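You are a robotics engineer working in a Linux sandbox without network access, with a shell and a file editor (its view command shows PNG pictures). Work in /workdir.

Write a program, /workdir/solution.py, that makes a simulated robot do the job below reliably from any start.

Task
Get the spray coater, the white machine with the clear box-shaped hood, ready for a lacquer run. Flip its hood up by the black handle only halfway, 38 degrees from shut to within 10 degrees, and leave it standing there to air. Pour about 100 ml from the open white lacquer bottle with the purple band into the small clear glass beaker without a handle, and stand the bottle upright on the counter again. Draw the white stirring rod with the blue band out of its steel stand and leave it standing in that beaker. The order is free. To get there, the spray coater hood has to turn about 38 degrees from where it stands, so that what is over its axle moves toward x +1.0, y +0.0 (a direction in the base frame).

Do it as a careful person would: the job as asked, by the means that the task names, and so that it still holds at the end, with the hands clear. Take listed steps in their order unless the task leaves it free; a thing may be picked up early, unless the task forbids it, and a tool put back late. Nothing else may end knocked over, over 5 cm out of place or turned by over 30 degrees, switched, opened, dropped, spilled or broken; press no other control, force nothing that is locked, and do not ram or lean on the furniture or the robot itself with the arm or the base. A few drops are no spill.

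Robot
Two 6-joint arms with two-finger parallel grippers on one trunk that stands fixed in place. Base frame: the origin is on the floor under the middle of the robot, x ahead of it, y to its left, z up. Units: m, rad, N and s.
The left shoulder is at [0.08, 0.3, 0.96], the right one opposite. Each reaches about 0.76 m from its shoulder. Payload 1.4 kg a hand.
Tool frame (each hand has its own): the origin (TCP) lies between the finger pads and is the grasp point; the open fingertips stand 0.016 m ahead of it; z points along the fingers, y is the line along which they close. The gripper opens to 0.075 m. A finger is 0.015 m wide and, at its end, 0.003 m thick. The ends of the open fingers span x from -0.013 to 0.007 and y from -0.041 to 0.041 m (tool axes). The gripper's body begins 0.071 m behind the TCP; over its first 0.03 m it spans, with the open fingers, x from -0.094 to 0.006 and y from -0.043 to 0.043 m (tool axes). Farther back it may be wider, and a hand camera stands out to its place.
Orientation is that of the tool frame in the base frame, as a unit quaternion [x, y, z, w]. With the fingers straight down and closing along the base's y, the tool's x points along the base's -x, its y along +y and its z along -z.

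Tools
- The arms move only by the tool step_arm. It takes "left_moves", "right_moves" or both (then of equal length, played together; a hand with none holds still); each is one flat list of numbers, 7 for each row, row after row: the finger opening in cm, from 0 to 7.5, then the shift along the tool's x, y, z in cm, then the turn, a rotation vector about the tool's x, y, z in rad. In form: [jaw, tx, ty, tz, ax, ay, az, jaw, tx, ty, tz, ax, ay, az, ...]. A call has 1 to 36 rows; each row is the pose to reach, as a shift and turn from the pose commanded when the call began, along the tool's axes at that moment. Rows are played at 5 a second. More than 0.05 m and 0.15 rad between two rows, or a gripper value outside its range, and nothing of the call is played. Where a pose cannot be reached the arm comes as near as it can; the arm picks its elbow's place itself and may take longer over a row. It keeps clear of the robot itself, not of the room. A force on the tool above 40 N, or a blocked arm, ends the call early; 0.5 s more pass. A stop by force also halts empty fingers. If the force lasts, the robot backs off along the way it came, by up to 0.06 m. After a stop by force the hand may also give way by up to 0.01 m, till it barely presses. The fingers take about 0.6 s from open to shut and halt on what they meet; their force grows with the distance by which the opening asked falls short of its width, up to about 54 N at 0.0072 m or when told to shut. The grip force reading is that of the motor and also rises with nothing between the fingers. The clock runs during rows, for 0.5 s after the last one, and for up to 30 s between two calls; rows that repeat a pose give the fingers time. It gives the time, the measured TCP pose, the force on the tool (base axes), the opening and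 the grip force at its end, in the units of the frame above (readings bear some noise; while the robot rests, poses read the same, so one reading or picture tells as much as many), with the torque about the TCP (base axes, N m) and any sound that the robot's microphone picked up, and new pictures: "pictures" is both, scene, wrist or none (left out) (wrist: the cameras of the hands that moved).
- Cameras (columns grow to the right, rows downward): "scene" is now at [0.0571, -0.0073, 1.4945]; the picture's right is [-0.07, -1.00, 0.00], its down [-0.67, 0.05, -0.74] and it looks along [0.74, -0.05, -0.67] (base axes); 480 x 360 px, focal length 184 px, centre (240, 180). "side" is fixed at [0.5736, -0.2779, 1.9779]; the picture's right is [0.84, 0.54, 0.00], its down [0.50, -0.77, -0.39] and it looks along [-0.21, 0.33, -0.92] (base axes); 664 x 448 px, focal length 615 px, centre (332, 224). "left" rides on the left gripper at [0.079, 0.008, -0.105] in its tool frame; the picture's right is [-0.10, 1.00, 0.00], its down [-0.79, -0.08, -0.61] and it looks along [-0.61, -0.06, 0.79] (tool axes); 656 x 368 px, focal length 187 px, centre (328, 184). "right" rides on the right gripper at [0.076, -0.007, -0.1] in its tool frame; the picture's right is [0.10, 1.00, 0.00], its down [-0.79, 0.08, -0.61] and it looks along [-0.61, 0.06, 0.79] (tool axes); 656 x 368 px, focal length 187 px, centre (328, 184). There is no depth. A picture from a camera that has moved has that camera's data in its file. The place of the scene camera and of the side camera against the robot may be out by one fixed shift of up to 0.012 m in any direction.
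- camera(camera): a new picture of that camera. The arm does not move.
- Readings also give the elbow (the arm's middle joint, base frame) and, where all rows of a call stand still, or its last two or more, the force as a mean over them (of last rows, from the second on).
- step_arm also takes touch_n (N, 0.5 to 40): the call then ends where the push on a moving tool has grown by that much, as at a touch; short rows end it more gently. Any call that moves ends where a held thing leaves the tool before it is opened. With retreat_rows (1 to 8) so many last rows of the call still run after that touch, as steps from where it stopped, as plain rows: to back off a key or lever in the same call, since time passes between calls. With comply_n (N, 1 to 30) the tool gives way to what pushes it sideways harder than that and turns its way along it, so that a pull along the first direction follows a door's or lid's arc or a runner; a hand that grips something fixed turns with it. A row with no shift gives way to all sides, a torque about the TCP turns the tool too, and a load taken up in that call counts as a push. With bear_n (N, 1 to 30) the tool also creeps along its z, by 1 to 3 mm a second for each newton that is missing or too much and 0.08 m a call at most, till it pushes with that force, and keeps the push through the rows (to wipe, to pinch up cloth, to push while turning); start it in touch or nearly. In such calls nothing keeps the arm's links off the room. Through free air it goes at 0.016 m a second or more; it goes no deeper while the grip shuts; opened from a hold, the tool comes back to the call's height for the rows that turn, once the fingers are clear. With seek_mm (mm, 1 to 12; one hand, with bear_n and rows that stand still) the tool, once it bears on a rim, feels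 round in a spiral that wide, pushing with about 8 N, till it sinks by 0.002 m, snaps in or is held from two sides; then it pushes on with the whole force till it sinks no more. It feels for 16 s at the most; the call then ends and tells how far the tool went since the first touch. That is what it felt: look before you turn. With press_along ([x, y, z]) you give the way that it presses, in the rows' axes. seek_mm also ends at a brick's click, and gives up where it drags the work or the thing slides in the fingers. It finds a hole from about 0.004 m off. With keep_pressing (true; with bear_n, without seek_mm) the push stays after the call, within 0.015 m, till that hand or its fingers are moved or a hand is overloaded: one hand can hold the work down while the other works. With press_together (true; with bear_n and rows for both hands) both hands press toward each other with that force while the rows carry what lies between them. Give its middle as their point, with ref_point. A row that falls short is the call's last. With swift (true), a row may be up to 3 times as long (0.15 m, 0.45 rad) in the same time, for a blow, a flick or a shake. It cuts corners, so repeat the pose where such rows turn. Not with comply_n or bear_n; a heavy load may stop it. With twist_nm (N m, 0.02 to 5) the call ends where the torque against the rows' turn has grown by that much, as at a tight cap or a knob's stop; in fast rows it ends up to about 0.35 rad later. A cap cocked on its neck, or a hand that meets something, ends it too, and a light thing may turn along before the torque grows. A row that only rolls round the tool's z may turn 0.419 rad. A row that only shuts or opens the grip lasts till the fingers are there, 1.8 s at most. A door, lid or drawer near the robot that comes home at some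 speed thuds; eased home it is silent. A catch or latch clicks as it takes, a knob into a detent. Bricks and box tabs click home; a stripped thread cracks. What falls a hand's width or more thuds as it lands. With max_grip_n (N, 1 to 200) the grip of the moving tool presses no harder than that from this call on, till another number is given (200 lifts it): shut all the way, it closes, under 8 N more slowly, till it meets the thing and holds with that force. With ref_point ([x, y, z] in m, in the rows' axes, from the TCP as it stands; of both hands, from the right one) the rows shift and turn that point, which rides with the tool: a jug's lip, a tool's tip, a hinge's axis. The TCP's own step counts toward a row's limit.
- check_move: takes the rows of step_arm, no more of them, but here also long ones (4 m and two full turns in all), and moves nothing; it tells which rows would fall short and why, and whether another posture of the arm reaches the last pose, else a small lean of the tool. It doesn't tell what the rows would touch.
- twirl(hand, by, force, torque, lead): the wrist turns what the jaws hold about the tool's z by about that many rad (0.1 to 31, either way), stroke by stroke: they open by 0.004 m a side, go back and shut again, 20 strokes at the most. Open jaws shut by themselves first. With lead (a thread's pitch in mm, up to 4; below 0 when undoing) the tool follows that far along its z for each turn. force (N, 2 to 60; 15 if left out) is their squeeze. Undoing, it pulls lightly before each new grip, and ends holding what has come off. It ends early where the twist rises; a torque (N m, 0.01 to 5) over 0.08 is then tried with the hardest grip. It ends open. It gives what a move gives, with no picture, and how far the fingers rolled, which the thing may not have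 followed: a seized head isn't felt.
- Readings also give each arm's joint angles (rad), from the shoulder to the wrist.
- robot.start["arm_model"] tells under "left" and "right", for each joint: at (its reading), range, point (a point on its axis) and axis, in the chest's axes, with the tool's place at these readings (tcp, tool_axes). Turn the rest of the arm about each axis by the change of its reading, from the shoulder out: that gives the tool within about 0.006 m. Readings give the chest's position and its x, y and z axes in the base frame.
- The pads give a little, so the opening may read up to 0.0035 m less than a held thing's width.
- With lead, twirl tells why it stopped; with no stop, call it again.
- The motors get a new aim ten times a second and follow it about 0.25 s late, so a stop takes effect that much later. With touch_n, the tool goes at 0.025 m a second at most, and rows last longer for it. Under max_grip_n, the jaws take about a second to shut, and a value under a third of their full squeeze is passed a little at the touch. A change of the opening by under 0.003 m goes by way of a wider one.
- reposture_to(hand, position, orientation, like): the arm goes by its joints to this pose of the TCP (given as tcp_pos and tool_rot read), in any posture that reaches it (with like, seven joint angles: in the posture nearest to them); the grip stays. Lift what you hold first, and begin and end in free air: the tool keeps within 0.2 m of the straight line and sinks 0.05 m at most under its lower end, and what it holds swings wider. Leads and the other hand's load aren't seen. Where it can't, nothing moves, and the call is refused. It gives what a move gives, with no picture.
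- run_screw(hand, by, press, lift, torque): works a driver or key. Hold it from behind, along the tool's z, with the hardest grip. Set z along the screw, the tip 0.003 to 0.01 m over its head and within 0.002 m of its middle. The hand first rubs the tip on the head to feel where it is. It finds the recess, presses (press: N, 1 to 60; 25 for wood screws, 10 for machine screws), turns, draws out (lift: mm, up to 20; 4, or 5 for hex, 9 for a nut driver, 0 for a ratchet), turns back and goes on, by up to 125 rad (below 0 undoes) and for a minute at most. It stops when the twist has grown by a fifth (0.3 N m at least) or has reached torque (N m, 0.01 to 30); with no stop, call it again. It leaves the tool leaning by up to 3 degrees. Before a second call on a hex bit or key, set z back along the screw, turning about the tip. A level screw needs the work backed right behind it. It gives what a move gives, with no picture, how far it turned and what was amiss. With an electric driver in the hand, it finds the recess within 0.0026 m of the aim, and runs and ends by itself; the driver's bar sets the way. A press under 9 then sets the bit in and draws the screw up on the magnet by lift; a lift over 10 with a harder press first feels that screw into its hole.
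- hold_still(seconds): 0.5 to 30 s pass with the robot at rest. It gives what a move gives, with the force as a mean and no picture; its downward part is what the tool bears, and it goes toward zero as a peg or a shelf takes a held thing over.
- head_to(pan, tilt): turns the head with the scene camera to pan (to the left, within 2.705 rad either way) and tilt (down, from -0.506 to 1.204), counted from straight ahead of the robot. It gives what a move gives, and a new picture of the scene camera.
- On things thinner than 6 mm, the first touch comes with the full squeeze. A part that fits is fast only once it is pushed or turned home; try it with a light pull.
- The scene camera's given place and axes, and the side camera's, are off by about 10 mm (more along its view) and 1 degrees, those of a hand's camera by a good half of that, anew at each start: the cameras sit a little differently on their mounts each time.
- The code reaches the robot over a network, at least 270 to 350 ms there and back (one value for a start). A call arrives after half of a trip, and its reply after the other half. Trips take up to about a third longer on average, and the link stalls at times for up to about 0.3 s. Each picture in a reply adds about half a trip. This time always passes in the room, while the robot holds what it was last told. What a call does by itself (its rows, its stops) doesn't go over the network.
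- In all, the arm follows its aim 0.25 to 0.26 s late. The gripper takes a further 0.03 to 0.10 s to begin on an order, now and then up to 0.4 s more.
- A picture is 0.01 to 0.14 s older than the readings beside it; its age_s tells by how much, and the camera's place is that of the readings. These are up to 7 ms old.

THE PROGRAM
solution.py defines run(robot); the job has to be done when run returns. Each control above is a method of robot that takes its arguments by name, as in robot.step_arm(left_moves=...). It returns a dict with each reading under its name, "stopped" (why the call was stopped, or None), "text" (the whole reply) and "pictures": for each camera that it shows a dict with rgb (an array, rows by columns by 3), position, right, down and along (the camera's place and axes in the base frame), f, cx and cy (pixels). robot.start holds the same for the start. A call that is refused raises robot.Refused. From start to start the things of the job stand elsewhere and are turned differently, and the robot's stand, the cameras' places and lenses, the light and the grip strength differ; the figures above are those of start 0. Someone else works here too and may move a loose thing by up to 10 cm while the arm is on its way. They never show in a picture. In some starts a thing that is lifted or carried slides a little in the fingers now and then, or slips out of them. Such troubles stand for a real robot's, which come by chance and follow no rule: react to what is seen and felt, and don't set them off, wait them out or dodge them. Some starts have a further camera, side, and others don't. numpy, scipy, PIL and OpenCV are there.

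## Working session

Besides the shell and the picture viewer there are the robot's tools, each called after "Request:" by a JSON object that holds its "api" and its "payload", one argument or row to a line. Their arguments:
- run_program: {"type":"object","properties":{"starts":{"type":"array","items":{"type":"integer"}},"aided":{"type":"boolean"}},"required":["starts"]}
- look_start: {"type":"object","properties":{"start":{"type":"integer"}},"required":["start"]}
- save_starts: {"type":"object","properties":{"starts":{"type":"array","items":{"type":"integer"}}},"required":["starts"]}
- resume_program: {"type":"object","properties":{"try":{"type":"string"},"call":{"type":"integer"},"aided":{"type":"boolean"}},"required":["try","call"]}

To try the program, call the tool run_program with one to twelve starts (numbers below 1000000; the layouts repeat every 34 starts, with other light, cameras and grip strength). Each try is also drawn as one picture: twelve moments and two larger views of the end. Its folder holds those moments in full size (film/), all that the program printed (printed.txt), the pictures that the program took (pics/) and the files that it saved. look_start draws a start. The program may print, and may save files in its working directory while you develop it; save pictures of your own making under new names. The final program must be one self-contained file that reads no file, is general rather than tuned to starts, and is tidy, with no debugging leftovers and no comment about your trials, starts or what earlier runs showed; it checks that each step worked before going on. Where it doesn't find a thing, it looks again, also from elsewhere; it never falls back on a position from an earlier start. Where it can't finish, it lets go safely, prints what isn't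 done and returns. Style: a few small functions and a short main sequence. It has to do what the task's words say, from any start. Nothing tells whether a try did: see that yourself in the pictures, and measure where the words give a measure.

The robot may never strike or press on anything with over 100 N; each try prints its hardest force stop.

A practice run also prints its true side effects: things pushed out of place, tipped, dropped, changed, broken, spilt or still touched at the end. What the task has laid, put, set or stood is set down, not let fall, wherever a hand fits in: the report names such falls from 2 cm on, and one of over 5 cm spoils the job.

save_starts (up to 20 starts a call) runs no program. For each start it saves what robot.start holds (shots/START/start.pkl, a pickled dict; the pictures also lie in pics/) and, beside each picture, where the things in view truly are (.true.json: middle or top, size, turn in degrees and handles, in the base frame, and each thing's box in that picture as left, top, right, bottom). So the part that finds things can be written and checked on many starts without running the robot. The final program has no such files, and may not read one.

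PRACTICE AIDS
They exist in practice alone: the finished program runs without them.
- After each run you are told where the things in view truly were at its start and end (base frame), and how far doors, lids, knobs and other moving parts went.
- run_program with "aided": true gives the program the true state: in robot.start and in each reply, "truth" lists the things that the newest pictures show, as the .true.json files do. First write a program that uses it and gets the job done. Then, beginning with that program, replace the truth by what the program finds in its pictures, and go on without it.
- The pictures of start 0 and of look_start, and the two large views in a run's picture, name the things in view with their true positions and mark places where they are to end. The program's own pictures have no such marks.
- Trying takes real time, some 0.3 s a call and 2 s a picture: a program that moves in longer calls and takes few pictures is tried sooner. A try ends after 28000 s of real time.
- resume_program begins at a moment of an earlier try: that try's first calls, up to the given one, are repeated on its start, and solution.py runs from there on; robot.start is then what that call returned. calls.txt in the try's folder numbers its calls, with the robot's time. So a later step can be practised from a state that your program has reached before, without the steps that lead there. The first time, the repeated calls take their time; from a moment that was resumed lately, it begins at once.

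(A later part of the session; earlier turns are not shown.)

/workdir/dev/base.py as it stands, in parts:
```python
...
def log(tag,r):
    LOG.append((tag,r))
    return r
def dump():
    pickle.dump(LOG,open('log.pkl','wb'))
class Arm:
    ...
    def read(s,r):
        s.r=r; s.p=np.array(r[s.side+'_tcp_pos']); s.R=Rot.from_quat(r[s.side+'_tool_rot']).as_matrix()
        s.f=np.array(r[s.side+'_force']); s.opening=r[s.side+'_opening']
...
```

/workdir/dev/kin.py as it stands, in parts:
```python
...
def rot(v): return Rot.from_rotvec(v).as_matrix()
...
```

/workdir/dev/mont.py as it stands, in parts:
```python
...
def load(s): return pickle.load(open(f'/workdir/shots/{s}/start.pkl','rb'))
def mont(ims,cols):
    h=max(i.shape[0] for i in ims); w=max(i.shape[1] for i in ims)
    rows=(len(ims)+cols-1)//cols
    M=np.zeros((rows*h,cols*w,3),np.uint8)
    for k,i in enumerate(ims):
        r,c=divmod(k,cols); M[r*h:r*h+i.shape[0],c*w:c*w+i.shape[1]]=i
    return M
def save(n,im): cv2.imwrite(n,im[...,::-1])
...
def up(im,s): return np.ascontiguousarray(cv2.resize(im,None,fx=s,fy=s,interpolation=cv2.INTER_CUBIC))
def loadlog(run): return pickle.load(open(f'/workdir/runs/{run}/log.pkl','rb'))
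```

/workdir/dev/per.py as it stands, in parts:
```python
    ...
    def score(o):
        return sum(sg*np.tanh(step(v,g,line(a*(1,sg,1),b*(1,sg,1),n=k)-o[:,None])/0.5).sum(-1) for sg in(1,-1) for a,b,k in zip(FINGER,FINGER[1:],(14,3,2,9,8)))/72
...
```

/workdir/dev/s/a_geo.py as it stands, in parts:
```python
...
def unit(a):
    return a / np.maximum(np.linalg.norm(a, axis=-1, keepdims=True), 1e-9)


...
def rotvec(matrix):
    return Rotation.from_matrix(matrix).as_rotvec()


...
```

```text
truly, at the start (base frame, m): spray coater hood middle [0.727, 0.12, 1.112], turned to -0.0 degrees (shut 0.0, open 75.0); lacquer bottle middle [0.467, -0.025, 0.994], turned 157.0 degrees; lab beaker middle [0.552, 0.202, 0.947], turned 142.0 degrees; wash counter top [0.5, -0.05, 0.9], turned -90.0 degrees; stirring rod middle [0.445, 0.309, 1.008], turned -180.0 degrees; stirring rod stand middle [0.445, 0.309, 0.937], turned -180.0 degrees; lid middle [0.52, -0.21, 0.908], turned -180.0 degrees; spray coater power switch middle [0.603, 0.252, 0.946], turned to -7.0 degrees (shut -7.0, open 7.0); spray coater start button middle [0.604, 0.204, 0.946], slid to -0.0 (shut 0.0, open 0.003); spray coater stop button middle [0.604, 0.154, 0.946], slid to -0.0 (shut 0.0, open 0.003); circuit board middle [0.5, -0.65, 0.908], turned -180.0 degrees; potting mould middle [0.5, 0.617, 0.925], turned -90.0 degrees; ultraviolet curing box power switch middle [0.713, -0.261, 1.048], turned to -7.0 degrees (shut -7.0, open 7.0); ultraviolet curing box start button middle [0.714, -0.308, 1.048], slid to -0.0 (shut 0.0, open 0.003); wash cupboard second door middle [0.41, 0.415, 0.493], turned to 0.0 degrees (shut 0.0, open 95.0); ultraviolet curing box stop button middle [0.714,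 -0.356, 1.048], slid to -0.0 (shut 0.0, open 0.003)
truly, at the end (base frame, m): spray coater hood middle [0.727, 0.12, 1.112], turned to -0.0 degrees (shut 0.0, open 75.0); lacquer bottle middle [0.467, -0.025, 0.994], turned 157.0 degrees; lab beaker middle [0.552, 0.202, 0.947], turned 142.0 degrees; wash counter top [0.5, -0.05, 0.9], turned -90.0 degrees; stirring rod middle [0.445, 0.309, 1.008], turned -180.0 degrees; spray coater stop button middle [0.604, 0.154, 0.946], slid to -0.0 (shut 0.0, open 0.003); spray coater start button middle [0.604, 0.204, 0.946], slid to -0.0 (shut 0.0, open 0.003); spray coater power switch middle [0.603, 0.252, 0.946], turned to -7.0 degrees (shut -7.0, open 7.0); spray coater nozzle middle [0.779, 0.19, 1.121], slid to 0.0 (shut 0.0, open 0.14); stirring rod stand middle [0.445, 0.309, 0.937], turned -180.0 degrees; lid middle [0.52, -0.21, 0.908], turned -180.0 degrees; spray coater dip tube middle [0.8, -0.1, 1.122], slid to 0.21 (shut 0.0, open 0.21); circuit board middle [0.5, -0.65, 0.908], turned -180.0 degrees; vacuum chamber vent valve middle [0.744, 0.415, 1.035], turned to 0.0 degrees (shut 0.0, open 90.0)
truly, parts that move: spray coater hood turns from 0 (shut) to 75 (open) degrees: -0 at the start, -0 to -0 on the way, -0 at the end; spray coater power switch turns from -7 (shut) to 7 (open) degrees: -7 at the start, -7 to -7 on the way, -7 at the end; spray coater start button slides from 0 (shut) to 3 (open) mm: -0 at the start, -0 to -0 on the way, -0 at the end; spray coater stop button slides from 0 (shut) to 3 (open) mm: -0 at the start, -0 to -0 on the way, -0 at the end; ultraviolet curing box power switch turns from -7 (shut) to 7 (open) degrees: -7 at the start, -7 to -7 on the way, -7 at the end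; ultraviolet curing box start button slides from 0 (shut) to 3 (open) mm: -0 at the start, -0 to -0 on the way, -0 at the end; wash cupboard second door turns from 0 (shut) to 95 (open) degrees: 0 at the start, 0 to 0 on the way, 0 at the end; ultraviolet curing box stop button slides from 0 (shut) to 3 (open) mm: -0 at the start, -0 to -0 on the way, -0 at the end
park         l t=2.4 p=[0.2498 0.3989 1.0792] err=[-0.2 -1.1 -0.8] rerr=[-0.   0.3  0.1] f=[1.6 0.8 3.7] op=0.0751 gf=0.0 
park         r t=5.0 p=[ 0.25   -0.4005  1.0795] err=[ 0.  -0.5 -0.5] rerr=[-0.1  0.5 -0.3] f=[1.  0.4 0.7] op=0.0751 gf=0.0 
bot          r t=9.6 p=[ 0.3435 -0.0444  1.0138] err=[-0.399  2.306  3.8  ] rerr=[ 0.2 -0.4  0. ] f=[-2.3  1.4  2.1] op=0.0751 gf=0.1 
park2        r t=12.7 p=[ 0.2497 -0.4007  1.0782] err=[-0.3 -0.7 -1.8] rerr=[-0.3  0.2 -0.2] f=[ 0.7  2.4 -4.1] op=0.0751 gf=0.1 
rod          l t=14.5 p=[0.3742 0.3086 1.1499] err=[-0.0893 -0.4    -0.8107] rerr=[-0.1 -0.4 -0. ] f=[-3.1  0.5 -6.5] op=0.0751 gf=0.2 
hood         l t=18.9 p=[0.4846 0.1232 1.1781] err=[-1.8142  3.2    -3.4624] rerr=[0.3 0.5 0.1] f=[-2.2  1.4 -3. ] op=0.0751 gf=0.0

start 111: the program ran to its end; ended at 20 s after 7 calls; force stops 0; side effects: none; picture: runs/006_start111/film.png
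truly, at the start (base frame, m): spray coater hood middle [0.727, 0.07, 1.112], turned to -0.0 degrees (shut 0.0, open 75.0); lacquer bottle middle [0.469, -0.056, 0.994], turned 163.0 degrees; lab beaker middle [0.539, 0.078, 0.947], turned 173.0 degrees; wash counter top [0.5, -0.1, 0.9], turned -90.0 degrees; stirring rod middle [0.445, 0.24, 1.008], turned -180.0 degrees; stirring rod stand middle [0.445, 0.24, 0.937], turned -180.0 degrees; lid middle [0.52, -0.26, 0.908], turned -180.0 degrees; spray coater power switch middle [0.603, 0.202, 0.946], turned to -7.0 degrees (shut -7.0, open 7.0); potting mould middle [0.5, 0.548, 0.925], turned -90.0 degrees; wash cupboard second door middle [0.41, 0.365, 0.493], turned to 0.0 degrees (shut 0.0, open 95.0); vacuum chamber pump switch middle [0.633, 0.552, 0.943], turned to -7.0 degrees (shut -7.0, open 7.0); wash cupboard third door middle [0.41, -0.125, 0.493], turned to 0.0 degrees (shut 0.0, open 95.0); vacuum chamber power switch middle [0.633, 0.596, 0.943], turned to -7.0 degrees (shut -7.0, open 7.0); circuit board middle [0.5, -0.7, 0.908], turned -180.0 degrees
truly, at the end (base frame, m): spray coater hood middle [0.727, 0.07, 1.112], turned to -0.0 degrees (shut 0.0, open 75.0); lacquer bottle middle [0.469, -0.056, 0.994], turned 163.0 degrees; lab beaker middle [0.539, 0.078, 0.947], turned 173.0 degrees; wash counter top [0.5, -0.1, 0.9], turned -90.0 degrees; stirring rod middle [0.445, 0.24, 1.008], turned -180.0 degrees; spray coater start button middle [0.604, 0.154, 0.946], slid to -0.0 (shut 0.0, open 0.003); spray coater power switch middle [0.603, 0.202, 0.946], turned to -7.0 degrees (shut -7.0, open 7.0); stirring rod stand middle [0.445, 0.24, 0.937], turned -180.0 degrees; spray coater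 nozzle middle [0.779, 0.14, 1.121], slid to 0.0 (shut 0.0, open 0.14); lid middle [0.52, -0.26, 0.908], turned -180.0 degrees; spray coater dip tube middle [0.8, -0.15, 1.122], slid to 0.21 (shut 0.0, open 0.21); vacuum chamber vent valve middle [0.744, 0.365, 1.035], turned to 0.0 degrees (shut 0.0, open 90.0); circuit board middle [0.5, -0.7, 0.908], turned -180.0 degrees
truly, parts that move: spray coater hood turns from 0 (shut) to 75 (open) degrees: -0 at the start, -0 to -0 on the way, -0 at the end; spray coater power switch turns from -7 (shut) to 7 (open) degrees: -7 at the start, -7 to -7 on the way, -7 at the end; wash cupboard second door turns from 0 (shut) to 95 (open) degrees: 0 at the start, 0 to 0 on the way, 0 at the end; vacuum chamber pump switch turns from -7 (shut) to 7 (open) degrees: -7 at the start, -7 to -7 on the way, -7 at the end; wash cupboard third door turns from 0 (shut) to 95 (open) degrees: 0 at the start, 0 to 0 on the way, 0 at the end; vacuum chamber power switch turns from -7 (shut) to 7 (open) degrees: -7 at the start, -7 to -7 on the way, -7 at the end; ultraviolet curing box power switch turns from -7 (shut) to 7 (open) degrees: -7 at the start, -7 to -7 on the way, -7 at the end; spray coater stop button slides from 0 (shut) to 3 (open) mm: -0 at the start, -0 to -0 on the way, -0 at the end
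park         l t=2.3 p=[0.2486 0.399  1.0806] err=[-1.4 -1.   0.6] rerr=[ 0.2  0.3 -0.3] f=[ 0.3 -0.2  0.7] op=0.0749 gf=0.1 
park         r t=5.0 p=[ 0.2498 -0.4     1.0799] err=[-0.2  0.  -0.1] rerr=[-0.2  0.2 -0.1] f=[ 2.  -0.8  3.8] op=0.0751 gf=0.0 
bot          r t=9.7 p=[ 0.3436 -0.0793  1.0156] err=[-2.299 -1.594  5.6  ] rerr=[ 0.2 -0.2 -0.2] f=[-1.9 -0.9  2.3] op=0.0751 gf=0.0 
park2        r t=12.8 p=[ 0.2491 -0.3997  1.0766] err=[-0.9  0.3 -3.4] rerr=[ 0.  -0.1  0. ] f=[-1.4  1.7 -5. ] op=0.0751 gf=0.1 
rod          l t=14.9 p=[0.3738 0.2386 1.1481] err=[-0.4893 -1.4    -2.6107] rerr=[ 0.  -0.5 -0.1] f=[-3.7 -0.4 -7.1] op=0.0749 gf=0.0 
hood         l t=19.5 p=[0.4872 0.0691 1.1822] err=[ 0.7858 -0.9     0.6376] rerr=[ 0.2 -0.5 -0.2] f=[-1.2  0.8 -0.9] op=0.0749 gf=0.0

start 112: the program ran to its end; ended at 20 s after 7 calls; force stops 0; side effects: none; picture: runs/006_start112/film.png
truly, at the start (base frame, m): spray coater hood middle [0.727, 0.02, 1.112], turned to -0.0 degrees (shut 0.0, open 75.0); lacquer bottle middle [0.521, -0.223, 0.994], turned -17.0 degrees; lab beaker middle [0.563, -0.032, 0.947], turned 162.0 degrees; wash counter top [0.5, -0.15, 0.9], turned -90.0 degrees; stirring rod middle [0.475, 0.162, 1.008], turned -180.0 degrees; lid middle [0.52, -0.31, 0.908], turned -180.0 degrees; stirring rod stand middle [0.475, 0.162, 0.937], turned -180.0 degrees; potting mould middle [0.53, 0.47, 0.925], turned -90.0 degrees; spray coater power switch middle [0.603, 0.152, 0.946], turned to -7.0 degrees (shut -7.0, open 7.0); spray coater start button middle [0.604, 0.104, 0.946], slid to -0.0 (shut 0.0, open 0.003); spray coater stop button middle [0.604, 0.054, 0.946], slid to -0.0 (shut 0.0, open 0.003); vacuum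 chamber pump switch middle [0.633, 0.502, 0.943], turned to -7.0 degrees (shut -7.0, open 7.0); wash cupboard second door middle [0.41, 0.315, 0.493], turned to 0.0 degrees (shut 0.0, open 95.0); vacuum chamber power switch middle [0.633, 0.546, 0.943], turned to -7.0 degrees (shut -7.0, open 7.0); measuring jug middle [0.53, 0.63, 0.972], turned -90.0 degrees; wash cupboard third door middle [0.41, -0.175, 0.493], turned to 0.0 degrees (shut 0.0, open 95.0)
truly, at the end (base frame, m): spray coater hood middle [0.727, 0.02, 1.112], turned to -0.0 degrees (shut 0.0, open 75.0); lacquer bottle middle [0.521, -0.223, 0.994], turned -17.0 degrees; lab beaker middle [0.563, -0.032, 0.947], turned 162.0 degrees; wash counter top [0.5, -0.15, 0.9], turned -90.0 degrees; stirring rod middle [0.475, 0.162, 1.008], turned -180.0 degrees; spray coater stop button middle [0.604, 0.054, 0.946], slid to -0.0 (shut 0.0, open 0.003); spray coater start button middle [0.604, 0.104, 0.946], slid to -0.0 (shut 0.0, open 0.003); spray coater power switch middle [0.603, 0.152, 0.946], turned to -7.0 degrees (shut -7.0, open 7.0); stirring rod stand middle [0.475, 0.162, 0.937], turned -180.0 degrees; spray coater nozzle middle [0.779, 0.09, 1.121], slid to 0.0 (shut 0.0, open 0.14); lid middle [0.52, -0.31, 0.908], turned -180.0 degrees; spray coater dip tube middle [0.8, -0.2, 1.122], slid to 0.21 (shut 0.0, open 0.21); vacuum chamber vent valve middle [0.744, 0.315, 1.035], turned to 0.0 degrees (shut 0.0, open 90.0)
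truly, parts that move: spray coater hood turns from 0 (shut) to 75 (open) degrees: -0 at the start, -0 to -0 on the way, -0 at the end; spray coater power switch turns from -7 (shut) to 7 (open) degrees: -7 at the start, -7 to -7 on the way, -7 at the end; spray coater start button slides from 0 (shut) to 3 (open) mm: -0 at the start, -0 to -0 on the way, -0 at the end; spray coater stop button slides from 0 (shut) to 3 (open) mm: -0 at the start, -0 to -0 on the way, -0 at the end; vacuum chamber pump switch turns from -7 (shut) to 7 (open) degrees: -7 at the start, -7 to -7 on the way, -7 at the end; wash cupboard second door turns from 0 (shut) to 95 (open) degrees: 0 at the start, 0 to 0 on the way, 0 at the end; vacuum chamber power switch turns from -7 (shut) to 7 (open) degrees: -7 at the start, -7 to -7 on the way, -7 at the end; wash cupboard third door turns from 0 (shut) to 95 (open) degrees: 0 at the start, 0 to 0 on the way, 0 at the end
park         l t=2.4 p=[0.2482 0.3987 1.0799] err=[-1.8 -1.3 -0.1] rerr=[0.1 0.5 0.3] f=[ 1.8 -0.4 -0.4] op=0.0749 gf=0.1 
park         r t=5.2 p=[ 0.2498 -0.4003  1.0783] err=[-0.2 -0.3 -1.7] rerr=[-0.2  0.2 -0.4] f=[ 1.   1.  -0.6] op=0.0752 gf=0.0 
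bot          r t=9.4 p=[ 0.3969 -0.2438  1.0147] err=[-0.999  0.906  4.7  ] rerr=[ 0.1 -0.2 -0.3] f=[-2.   0.1  1.4] op=0.0752 gf=0.1 
park2        r t=12.2 p=[ 0.2498 -0.3995  1.0787] err=[-0.2  0.5 -1.3] rerr=[ 0.2  0.2 -0.3] f=[-0.3  2.5 -6. ] op=0.0752 gf=0.1 
rod          l t=14.9 p=[0.4051 0.1626 1.1479] err=[ 0.8107  0.6    -2.8107] rerr=[-0.1 -0.4  0.3] f=[-5.2  2.1 -8.1] op=0.0749 gf=0.0 
hood         l t=19.7 p=[0.4823 0.0242 1.1777] err=[-4.1142  4.2    -3.8624] rerr=[ 0.5 -0.   0.1] f=[-6.6  4.  -7. ] op=0.0749 gf=0.1

start 113: the program ran to its end; ended at 20 s after 7 calls; force stops 0; side effects: none; picture: runs/006_start113/film.png
truly, at the start (base frame, m): spray coater hood middle [0.727, 0.07, 1.112], turned to -0.0 degrees (shut 0.0, open 75.0); lacquer bottle middle [0.509, -0.116, 0.994], turned 154.0 degrees; lab beaker middle [0.532, -0.006, 0.947], turned 93.0 degrees; wash counter top [0.5, -0.1, 0.9], turned -90.0 degrees; stirring rod middle [0.445, 0.16, 1.008], turned -180.0 degrees; stirring rod stand middle [0.445, 0.16, 0.937], turned -180.0 degrees; lid middle [0.52, -0.26, 0.908], turned -180.0 degrees; potting mould middle [0.5, 0.468, 0.925], turned -90.0 degrees; spray coater power switch middle [0.603, 0.202, 0.946], turned to -7.0 degrees (shut -7.0, open 7.0); spray coater start button middle [0.604, 0.154, 0.946], slid to -0.0 (shut 0.0, open 0.003); spray coater stop button middle [0.604, 0.104, 0.946], slid to -0.0 (shut 0.0, open 0.003); measuring jug middle [0.5, 0.627, 0.972], turned -90.0 degrees; wash cupboard second door middle [0.41, 0.365, 0.493], turned to 0.0 degrees (shut 0.0, open 95.0); vacuum chamber pump switch middle [0.633, 0.552, 0.943], turned to -7.0 degrees (shut -7.0, open 7.0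); ultraviolet curing box power switch middle [0.713, -0.311, 1.048], turned to -7.0 degrees (shut -7.0, open 7.0); wash cupboard third door middle [0.41, -0.125, 0.493], turned to 0.0 degrees (shut 0.0, open 95.0)
truly, at the end (base frame, m): spray coater hood middle [0.727, 0.07, 1.112], turned to -0.0 degrees (shut 0.0, open 75.0); lacquer bottle middle [0.509, -0.116, 0.994], turned 154.0 degrees; lab beaker middle [0.532, -0.006, 0.947], turned 93.0 degrees; wash counter top [0.5, -0.1, 0.9], turned -90.0 degrees; stirring rod middle [0.445, 0.16, 1.008], turned -180.0 degrees; spray coater stop button middle [0.604, 0.104, 0.946], slid to -0.0 (shut 0.0, open 0.003); spray coater start button middle [0.604, 0.154, 0.946], slid to -0.0 (shut 0.0, open 0.003); stirring rod stand middle [0.445, 0.16, 0.937], turned -180.0 degrees; spray coater power switch middle [0.603, 0.202, 0.946], turned to -7.0 degrees (shut -7.0, open 7.0); spray coater nozzle middle [0.779, 0.14, 1.121], slid to 0.0 (shut 0.0, open 0.14); lid middle [0.52, -0.26, 0.908], turned -180.0 degrees; spray coater dip tube middle [0.8, -0.15, 1.122], slid to 0.21 (shut 0.0, open 0.21); vacuum chamber vent valve middle [0.744, 0.365, 1.035], turned to 0.0 degrees (shut 0.0, open 90.0); circuit board middle [0.5, -0.7, 0.908], turned -180.0 degrees
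truly, parts that move: spray coater hood turns from 0 (shut) to 75 (open) degrees: -0 at the start, -0 to -0 on the way, -0 at the end; spray coater power switch turns from -7 (shut) to 7 (open) degrees: -7 at the start, -7 to -7 on the way, -7 at the end; spray coater start button slides from 0 (shut) to 3 (open) mm: -0 at the start, -0 to -0 on the way, -0 at the end; spray coater stop button slides from 0 (shut) to 3 (open) mm: -0 at the start, -0 to -0 on the way, -0 at the end; wash cupboard second door turns from 0 (shut) to 95 (open) degrees: 0 at the start, 0 to 0 on the way, 0 at the end; vacuum chamber pump switch turns from -7 (shut) to 7 (open) degrees: -7 at the start, -7 to -7 on the way, -7 at the end; ultraviolet curing box power switch turns from -7 (shut) to 7 (open) degrees: -7 at the start, -7 to -7 on the way, -7 at the end; wash cupboard third door turns from 0 (shut) to 95 (open) degrees: 0 at the start, 0 to 0 on the way, 0 at the end
park         l t=2.3 p=[0.2507 0.4006 1.0795] err=[ 0.7  0.6 -0.5] rerr=[0.  0.4 0.3] f=[ 1.8 -0.4  2. ] op=0.0749 gf=0.1 
park         r t=5.0 p=[ 0.2492 -0.4009  1.0778] err=[-0.8 -0.9 -2.2] rerr=[ 0.   0.6 -0.6] f=[ 1.   4.1 -3.1] op=0.0749 gf=0.0 
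bot          r t=9.5 p=[ 0.3822 -0.1363  1.0145] err=[-3.699  1.406  4.5  ] rerr=[ 0.4 -0.3 -0.5] f=[-2.   0.6  2.8] op=0.0749 gf=0.0 
park2        r t=12.5 p=[ 0.251  -0.3995  1.0766] err=[ 1.   0.5 -3.4] rerr=[-0.1  0.2  0.3] f=[ 1.1  3.9 -5.4] op=0.0749 gf=0.0 
rod          l t=15.0 p=[0.372  0.1592 1.15  ] err=[-2.2893 -0.8    -0.7107] rerr=[ 0.1 -0.3  0.1] f=[-4.1  1.  -6.7] op=0.0749 gf=0.0 
hood         l t=19.6 p=[0.4841 0.0694 1.1788] err=[-2.3142 -0.6    -2.7624] rerr=[ 0.5  0.2 -0.2] f=[-5.8  3.3 -6.9] op=0.0749 gf=0.0
```

```bash
cd /workdir/dev && cat > t22.py <<'EOF'
from mont import *
ims=[]
for s in (102,103,106,107,108,110,111,112,113):
    L=dict(loadlog(f'006_start{s}')); im=L['head']['pictures']['scene']['rgb']; f=L['head']['pictures']['scene']['f']
    k=3*190/f; im=up(im,k); cy,cx=int(160*k),int(240*k); ims.append(im[cy-190:cy+210,cx-330:cx+330])
save('/tmp/a.png',mont(ims,3))
ims=[]
for s in (103,106,110,112):
    L=dict(loadlog(f'006_start{s}'))
    ims+=[L['bot']['pictures']['right']['rgb'][::-1,::-1],L['rod']['pictures']['left']['rgb'][::-1,::-1],L['hood']['pictures']['left']['rgb']]
save('/tmp/b.png',mont(ims,3))
EOF
python t22.py
```

```text
(no output)
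```

View /tmp/a.png

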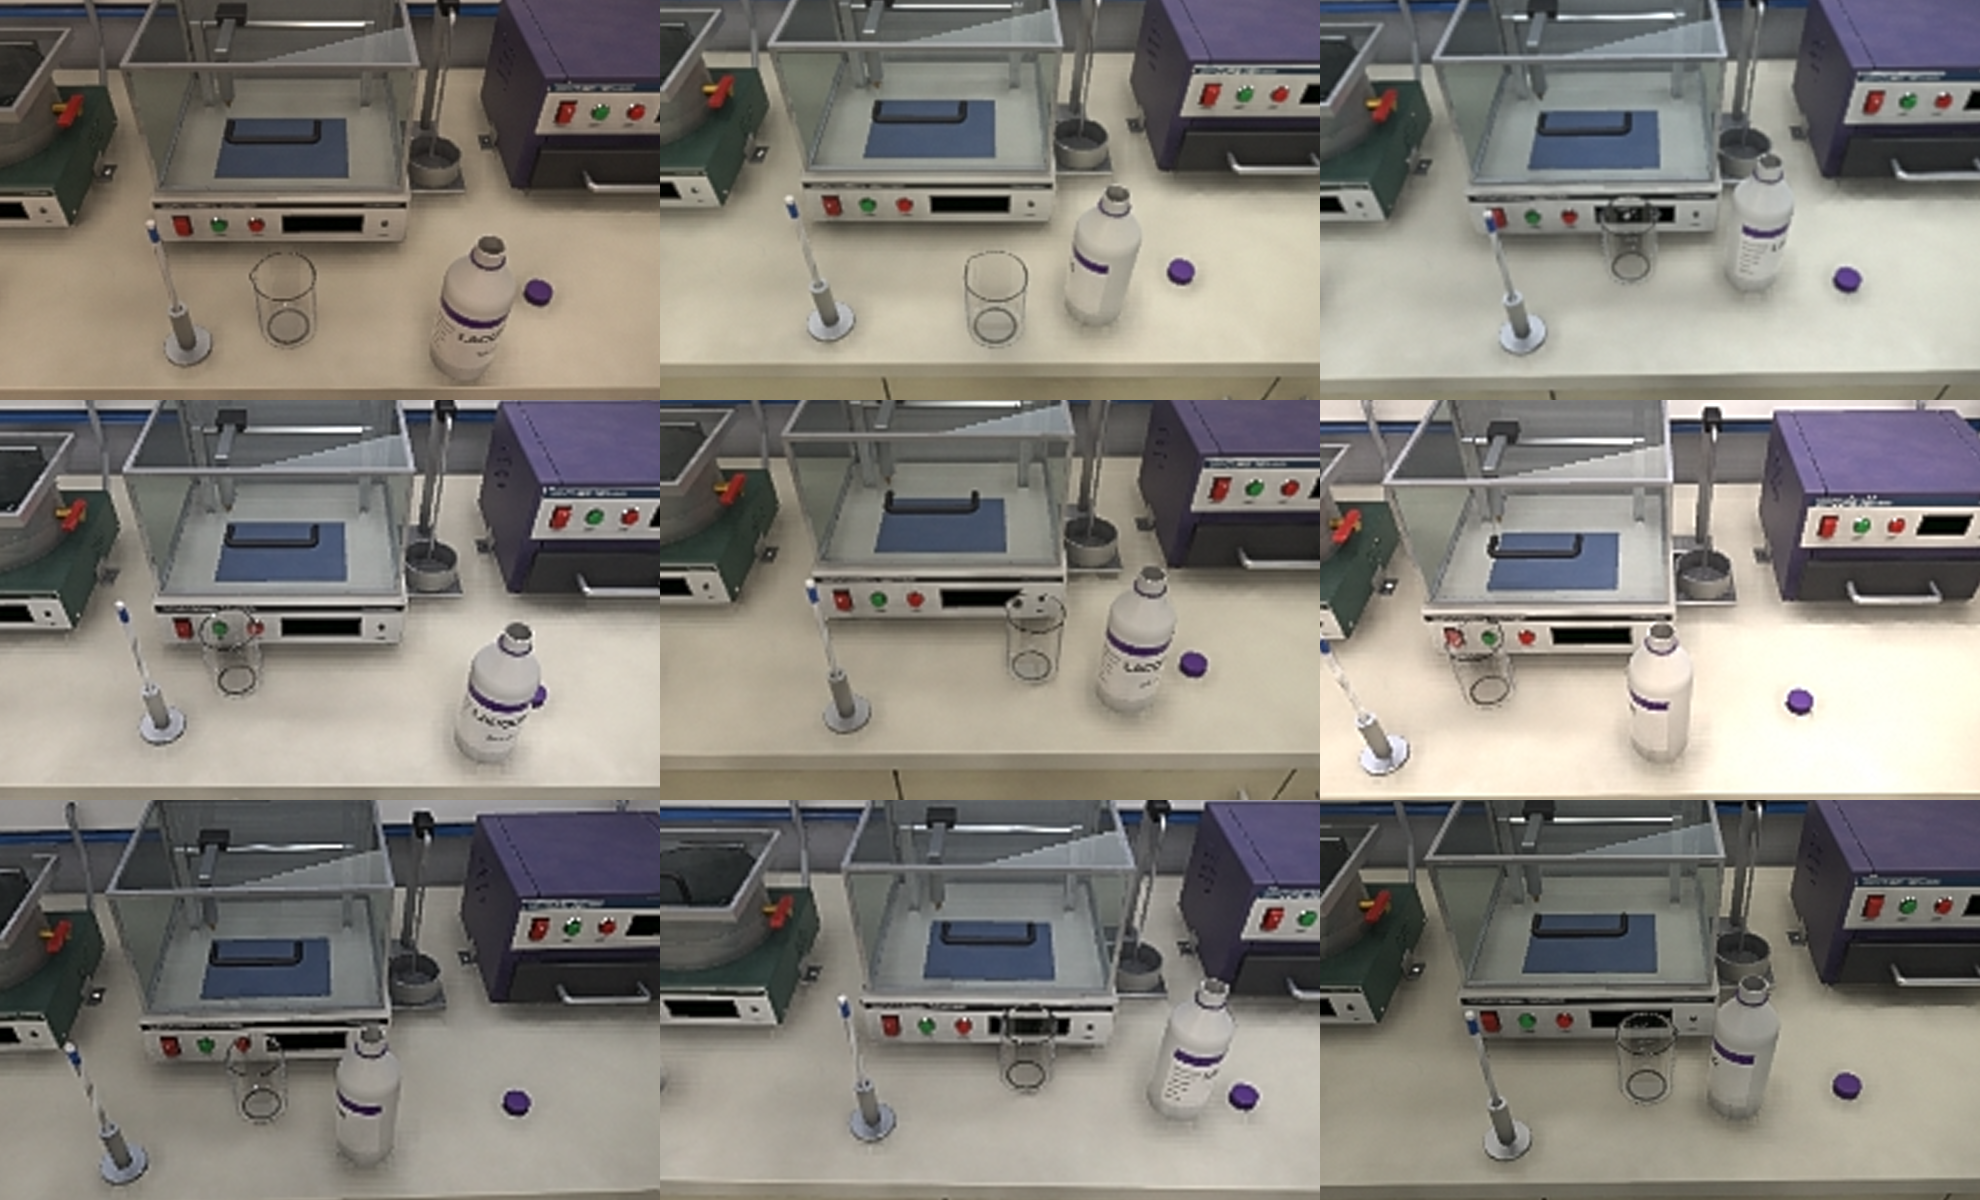

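View /tmp/b.png

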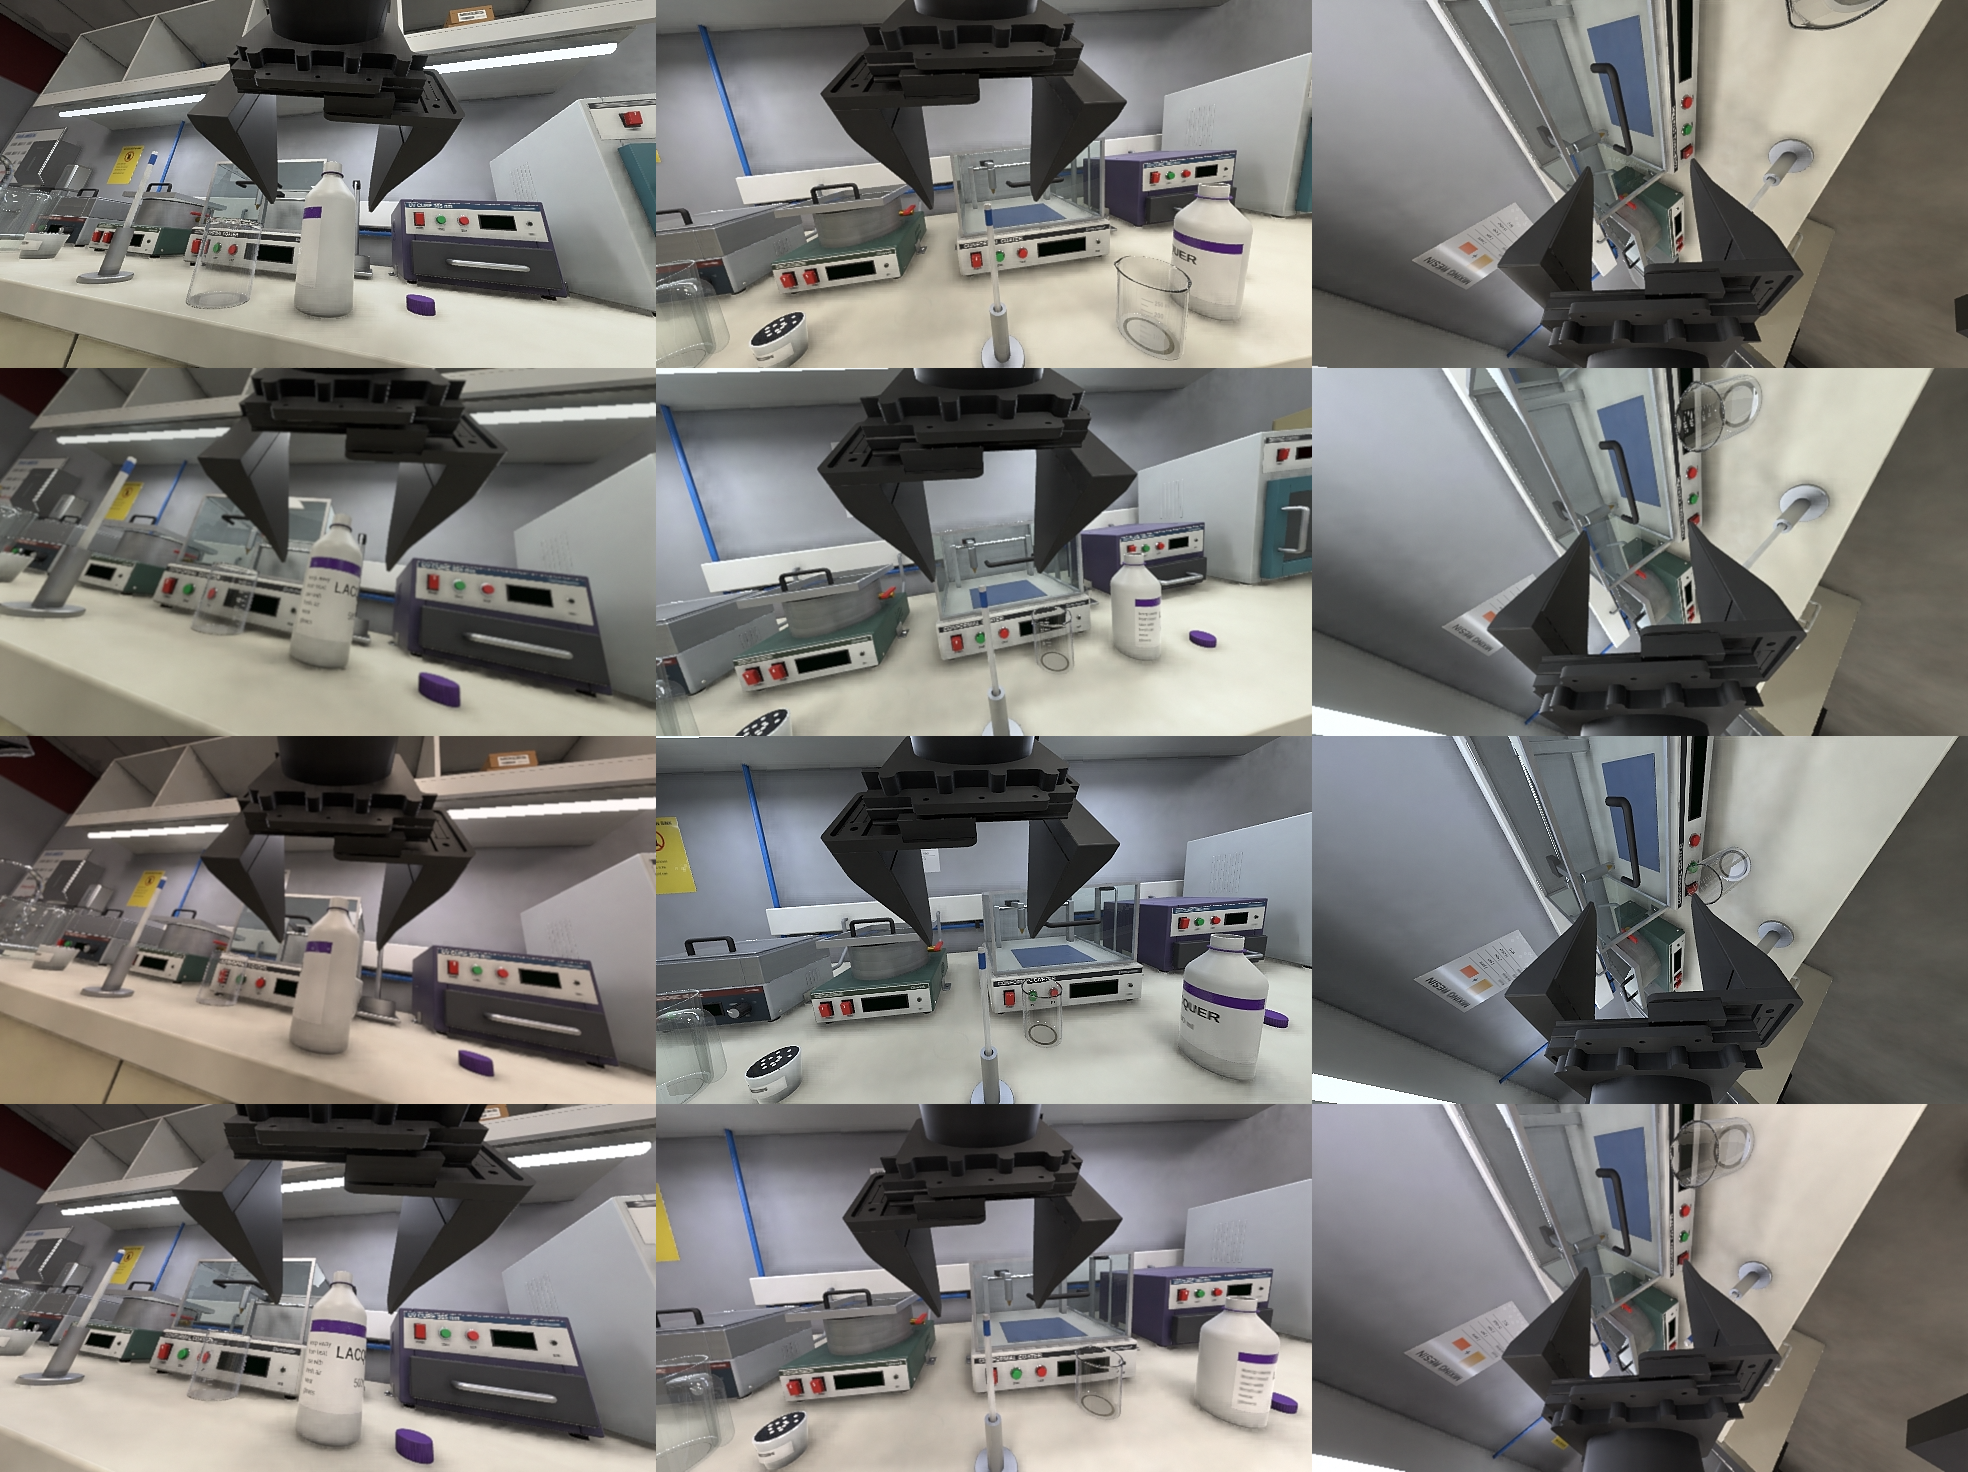

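```bash
cd /workdir/dev && cat > s/b_view.py <<'EOF'


# Colours as weights on the logarithm of red, green and blue.
DARK, RED, BLUE, PURPLE = (-1 / 3, -1 / 3, -1 / 3), (1, -1, 0), (-1, 0, 1), (0.4, -1, 0.6)


class View:
    """One picture with its camera. Its measures take strokes: rows of points in the room."""

    def __init__(self, picture):
        self.rgb, self.f = picture["rgb"], picture["f"]
        self.centre = np.array([picture["cx"], picture["cy"]]) - 0.5
        self.p = np.array(picture["position"], float)
        self.R = rot(rotvec(np.c_[picture["right"], picture["down"], picture["along"]]))
        self.channels = {}

    def project(self, points):
        d = ((points - self.p) @ self.R).astype(np.float32)
        return self.centre.astype(np.float32) + self.f * d[..., :2] / np.maximum(d[..., 2:], 1e-3)

    def sample(self, colour, pixels):
        if colour not in self.channels:
            self.channels[colour] = np.log(self.rgb + np.float32(15)) @ np.float32(colour)
        return cv2.remap(self.channels[colour], pixels, None, cv2.INTER_LINEAR, None, cv2.BORDER_CONSTANT, np.nan)

    def across(self, colour, stroke, offsets):
        """The colour at these distances (pixels) to the left of a stroke."""
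        pixels = self.project(stroke)
        left = unit(np.gradient(pixels, axis=-2))[..., ::-1] * np.float32((1, -1))
        return [self.sample(colour, pixels + offset * left) for offset in offsets]

    def edge(self, colour, stroke, scale):
        """From -1 to 1 at each point: how much more of the colour lies left of the stroke than right."""
        left, right = self.across(colour, stroke, (1.1, -1.1))
        return np.nan_to_num(np.tanh((left - right) / scale))

    def ridge(self, colour, stroke, scale, width=1.5):
        """From 0 to 1 at each point: how much more of the colour lies on the stroke than on both sides."""
        left, middle, right = self.across(colour, stroke, (width, 0, -width))
        return np.nan_to_num(np.tanh(np.maximum(middle - np.maximum(left, right), 0) / scale))

    def level(self):
        """Turns the camera so that the picture's straight lines run along the room's axes."""
        grey = cv2.createCLAHE(2.0, (4, 4)).apply(cv2.cvtColor(self.rgb, cv2.COLOR_RGB2GRAY))
        ends = cv2.createLineSegmentDetector().detect(grey)[0].reshape(-1, 2, 2)
        length = np.linalg.norm(ends[:, 0] - ends[:, 1], axis=1)
        ends, length = ends[length > 15], length[length > 15]
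        rays = np.dstack([(ends - self.centre) / self.f, np.ones((len(ends), 2))]) @ self.R.T
        planes = unit(np.cross(rays[:, 0], rays[:, 1]))
        turns = rot(np.radians(grid([8] * 3, [1] * 3)))
        misfit = np.abs(planes @ turns.transpose(0, 2, 1)).min(-1)
        Q = turns[(np.exp(-(misfit / 0.015) ** 2) @ length).argmax()]
        for width in (0.02, 0.015, 0.01, 0.01, 0.008, 0.008):
            normals = planes @ Q.T
            axes = np.eye(3)[np.abs(normals).argmin(1)]
            misfit, J = (normals * axes).sum(1), np.cross(normals, axes)
            weighted = J.T * length * np.exp(-(misfit / width) ** 2)
            Q = rot(-np.linalg.solve(weighted @ J + np.eye(3), weighted @ misfit)) @ Q
        self.R = Q @ self.R
        return Q


def grid(spans, steps):
    axes = [step * np.arange(-round(span / step), round(span / step) + 1) for span, step in zip(spans, steps)]
    return np.stack(np.meshgrid(*axes), -1).reshape(-1, len(axes))


def search(score, guess, spans, step):
    """The best score within spans of the guess, and its place: a grid, then its best peaks refined."""
    steps = np.ones(len(spans)) * step
    places = guess + grid(spans, steps)
    scores = np.concatenate([score(part) for part in np.array_split(places, len(places) // 3000 + 1)])
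    around, peaks = grid(2 * steps * (np.array(spans) > 0), steps), []
    for _ in range(4):
        best = places[scores.argmax()]
        scores[(np.abs(places - best) < 2.5 * steps).all(1)] = -np.inf
        for size in (0.5, 0.25, 0.25, 0.12, 0.06):
            fine = score(best + size * around)
            best = best + size * around[fine.argmax()]
        peaks.append((fine.max(), best))
    return max(peaks, key=lambda peak: peak[0])


def line(start, end, n=6):
    return np.linspace(start, end, n + 2, axis=-2)[..., 1:-1, :]


def sides(*corners, n=6):
    return [line(np.array(a) / 1000, np.array(b) / 1000, n) for a, b in zip(corners, corners[1:] + corners[:1])]


def panel_box(x, left, right, low, high, n):
    return sides((x, left, low), (x, right, low), (x, right, high), (x, left, high), n=n)


def button(y):
    a = np.linspace(0, 2 * np.pi, 10, endpoint=False)
    return np.c_[np.full(10, 16), y - 10 * np.cos(a), 46 + 10 * np.sin(a)] / 1000


def coater_score(view, places):
    """Display, switch, buttons and blue bed of the coater; its place lies under the shut hood's handle."""
    at = places[:, None]
    parts = [view.edge(DARK, at + s, 1.5) for s in panel_box(19, 0, -106, 32, 62, 8)]
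    parts += [view.edge(RED, at + s, 0.7) for s in panel_box(15, 142, 122, 32, 60, 3) + [button(34)]]
    parts += [-view.edge(RED, at + button(84), 0.7)]
    parts += [view.edge(BLUE, at + s, 0.5) for s in sides((70, 88, 90), (70, -88, 90), (205, -88, 90), (205, 88, 90))]
    return np.concatenate(parts, -1).mean(-1)


FINGER = np.array([(-42.4, 37.5, -32.7), (-8.8, 37.5, 16.3), (3.2, 37.5, 16.2), (4, 40, 16.4),
                   (6.9, 43.1, -14.4), (8, 50.7, -35.7)]) / 1000


def finger_score(view, shifts):
    """The outline of the open fingers, in the tool's frame."""
    parts = [-side * view.edge(DARK, line(a, b, n) * (1, side, 1) - shifts[:, None], 1.2)
             for side in (1, -1) for a, b, n in zip(FINGER, FINGER[1:], (14, 3, 2, 9, 8))]
    return np.concatenate(parts, -1).mean(-1)
EOF
cat > lab.py <<'EOF'
import glob,time,os
for f in sorted(glob.glob('/workdir/dev/s/[a-c]_*.py')): exec(open(f).read())
from mont import *
np.set_printoptions(precision=1,suppress=True,linewidth=170)
def tr(L):
    T={}
    for t,r in L:
        for x in r.get('truth',[]): T[x['name']]=x
    g=lambda n:np.r_[T[n]['centre'][:2],.9]
    return dict(coater=np.r_[T['spray coater hood']['handles'][0][:2],.9],bottle=g('lacquer bottle'),beaker=g('lab beaker'),rod=g('stirring rod'))
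def pose(r,side): return np.array(r[side+'_tcp_pos']),Rotation.from_quat(r[side+'_tool_rot']).as_matrix()
def mount(r,side):
    v=View(r['pictures'][side]); p,R=pose(r,side); v.p,v.R=R.T@(v.p-p),R.T@v.R
    s,o=search(lambda o:finger_score(v,o),np.zeros(3),[.02]*3,.002)
    return v.p+o,v.R,s
def hview(r,side,m):
    v=View(r['pictures'][side]); p,R=pose(r,side); v.R=R@m[1]; v.Q=v.level(); v.p=p+v.Q@R@m[0]; v.tcp=p; v.tR=v.Q@R; v.side=side
    return v
EOF
cat > t23.py <<'EOF'
from lab import *
V={}
for s in range(102,114):
    L=loadlog(f'006_start{s}'); T=tr(L); r0=L[0][1]
    M={h:mount(r0,h) for h in('left','right')}
    out='%d mounts %.2f %.2f '%(s,M['left'][2],M['right'][2])
    for tag,r in L[1:]:
        for cam in r['pictures']:
            if cam=='side' or (tag=='bot' and cam=='scene'): continue
            t0=time.time()
            if cam=='scene':
                v=View(r['pictures'][cam]); v.Q=v.level()
                sc,c=search(lambda c:coater_score(v,c),np.array([.65,0,.9]),[.2,.45,0],.005)
                sc,c=search(lambda c:coater_score(v,c),c,[.03,.01,.03],.004)
            else:
                v=hview(r,cam,M[cam]); sc,c=search(lambda c:coater_score(v,c),T['coater'],[.036]*3,.003)
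            v.p+=T['coater']-c; v.sc=sc; V[s,tag,cam]=v; v.T=T; v.channels={}
            out+='\n   %s %s %.2f %s Q%s'%(tag,cam,sc,1000*(T['coater']-c),np.degrees(rotvec(v.Q))) if s<106 else '| %s %.2f %s'%(cam[0],sc,(1000*(T['coater']-c)).round().astype(int))
    print(out,'%.1fs'%(time.time()-t0))
pickle.dump(V,open('/tmp/V2.pkl','wb'))
EOF
python t23.py
```

```text
102 mounts 0.66 0.64 
   park left 0.50 [-5.6  4.9  5.8] Q[-0.5 -4.2  2.4]
   park right 0.23 [-1.5  4.9 -2.8] Q[-2.3 -0.6  1.1]
   head scene 0.65 [ 4.2  7.9 -8.2] Q[ 0.  -0.4 -0.1]
   bot right 0.47 [-8.2  1.   3.8] Q[-1.6 -2.1 -0. ]
   rod left 0.63 [-10.5  -8.8   8.6] Q[-4.4 -4.5  2.4]
   hood left 0.51 [-11.4  -5.1  12.9] Q[-3.7 -3.6  2.7] 0.4s
103 mounts 0.66 0.64 
   park left 0.53 [ -0.7 -13.5 -10.9] Q[-2.1  2.3 -0.5]
   park right 0.29 [ 7.1 15.  -3.7] Q[ 1.  -1.6 -0.7]
   head scene 0.66 [-13.6  -8.7  -6.8] Q[-0.1  0.9 -0.1]
   bot right 0.39 [-3.8  1.9 -3. ] Q[0.7 0.5 0.5]
   rod left 0.63 [  0.9   8.8 -14.8] Q[ 1.9  2.6 -1.6]
   hood left 0.48 [ -0.5   4.9 -19.5] Q[ 3.8  3.1 -0.4] 0.4s
104 mounts 0.65 0.54 
   park left 0.48 [-6.7  2.   2.6] Q[ 5.1 -1.2 -1.3]
   park right 0.39 [-16.5 -10.9   5.4] Q[ 0.  -2.1 -2.2]
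   head scene 0.65 [-23.7  -0.2   7. ] Q[ 0.7 -0.3  0.1]
   bot right 0.47 [-14.6   1.1   9.9] Q[ 2.4 -2.2 -1.5]
   rod left 0.64 [-6.  -4.1  6.2] Q[ 2.1 -3.4 -1.6]
   hood left 0.43 [-11.2  -7.7   8.4] Q[ 2.1 -2.7 -0.2] 0.3s
105 mounts 0.62 0.75 
   park left 0.55 [  3.  -13.  -12.6] Q[-4.4  3.7  3.5]
   park right 0.37 [ 7.9 12.2 -1.3] Q[ 1.8 -1.7  0.6]
   head scene 0.66 [ -0.    9.8 -24.3] Q[ 0.5  0.9 -1. ]
   bot right 0.46 [-3.5  2.6 -0.9] Q[0.8 0.3 1.9]
   rod left 0.62 [ -1.9   5.4 -12.2] Q[-0.1  3.4  3. ]
   hood left 0.47 [  2.6   4.1 -15.2] Q[-0.1  2.7  2.3] 0.4s
106 mounts 0.61 0.54 | l 0.52 [ 0 -2 -5]| r 0.42 [-12  -5  -8]| s 0.57 [-14  -2  -2]| r 0.38 [-2 -2 -8]| l 0.52 [-6  8 -5]| l 0.37 [-9 -6 -6] 0.4s
107 mounts 0.67 0.62 | l 0.51 [-6 -2 -6]| r 0.42 [ 3  9 -5]| s 0.63 [-8  3 -5]| r 0.50 [-2  4 -1]| l 0.50 [-2  1 -3]| l 0.46 [-3 -5 -5] 0.4s
108 mounts 0.64 0.48 | l 0.57 [ 1 -9 -4]| r 0.38 [-24 -16  -5]| s 0.61 [  6   2 -31]| r 0.40 [ -4  -5 -14]| l 0.62 [-1 -1 -9]| l 0.54 [ -1   0 -13] 0.4s
109 mounts 0.59 0.65 | l 0.53 [-3 -2  7]| r 0.65 [  4  17 -15]| s 0.61 [-6  0 -7]| r 0.53 [  7   8 -17]| l 0.60 [-11  -3   1]| l 0.48 [-12  -3  -4] 0.3s
110 mounts 0.71 0.56 | l 0.55 [-7 -5 -4]| r 0.23 [ 2  9 -9]| s 0.63 [-14  -9   1]| r 0.28 [ 0 -1 -5]| l 0.57 [-2  3 -6]| l 0.44 [ 1  0 -7] 0.3s
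111 mounts 0.54 0.62 | l 0.34 [  6 -16 -15]| r 0.24 [-19  -6  -1]| s 0.63 [-12  -4   6]| r 0.27 [ 2  1 -7]| l 0.49 [ -3  10 -18]| l 0.42 [ -1   6 -20] 0.3s
112 mounts 0.60 0.64 | l 0.57 [ 1 -7 -5]| r 0.50 [-5  1  4]| s 0.65 [ -7   6 -13]| r 0.40 [-8  4  5]| l 0.52 [-5  1 -5]| l 0.42 [-4 -1 -7] 0.3s
113 mounts 0.64 0.64 | l 0.52 [ 6 -9 -4]| r 0.34 [ 8 12 -1]| s 0.60 [  0  -1 -23]| r 0.42 [-4  9  5]| l 0.53 [-3 -3 -4]| l 0.50 [-4 -1 -5] 0.3s
```

```bash
cd /workdir/dev && cat >> lab.py <<'EOF'
def rect(v,o,a,b,ra,rb,res=0.0005):
    A,B=np.meshgrid(np.arange(ra[0],ra[1],res*np.sign(ra[1]-ra[0])),np.arange(rb[0],rb[1],res*np.sign(rb[1]-rb[0])))
    uv=v.project(o+A[...,None]*a+B[...,None]*b)
    im=cv2.remap(v.rgb,uv,None,cv2.INTER_CUBIC).astype(np.float32)/np.percentile(v.rgb.reshape(-1,3),85,axis=0)
    im[(uv<0).any(-1)|(uv[...,0]>v.rgb.shape[1]-1)|(uv[...,1]>v.rgb.shape[0]-1)]=np.nan
    return im
def ticks(im,ra,rb,res=0.0005,d=0.02):
    im=np.ascontiguousarray(np.clip(np.nan_to_num(im)*200,0,255).astype(np.uint8))
    for t in np.arange(-1,1,d):
        i=int(round(abs(t-ra[0])/res))
        if min(ra)<=t<=max(ra): cv2.putText(im,'%d'%round(t*1000),(i-12,12),0,.35,(0,255,0),1); im[::6,min(i,im.shape[1]-1)]=(0,255,0)
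        i=int(round(abs(t-rb[0])/res))
        if min(rb)<=t<=max(rb): cv2.putText(im,'%d'%round(t*1000),(0,i+4),0,.35,(0,255,0),1); im[min(i,im.shape[0]-1),::6]=(0,255,0)
    return im
EOF
cat > t24.py <<'EOF'
from lab import *
import warnings; warnings.simplefilter('ignore')
V=pickle.load(open('/tmp/V2.pkl','rb'))
def avg(tag,o,a,b,ra,rb):
    return ticks(np.nanmedian([rect(v,v.T['coater']+o,a,b,ra,rb) for k,v in V.items() if k[1]==tag and v.sc>.3],0),ra,rb)
ims=[avg(t,.019*X,Y,Z,(.2,-.2),(.11,-.01)) for t in('rod','bot','head','hood')]
ims+=[avg(t,.09*Z,Y,X,(.2,-.2),(.25,0)) for t in('rod','head')]
ims+=[avg(t,0*X,Y,Z,(.2,-.2),(.3,.15)) for t in('rod','head')]
save('/tmp/a.png',np.concatenate([mont(ims[:4],2),mont(ims[4:6],2),mont(ims[6:],2)]))
EOF
python t24.py
```

```text
(no output)
```

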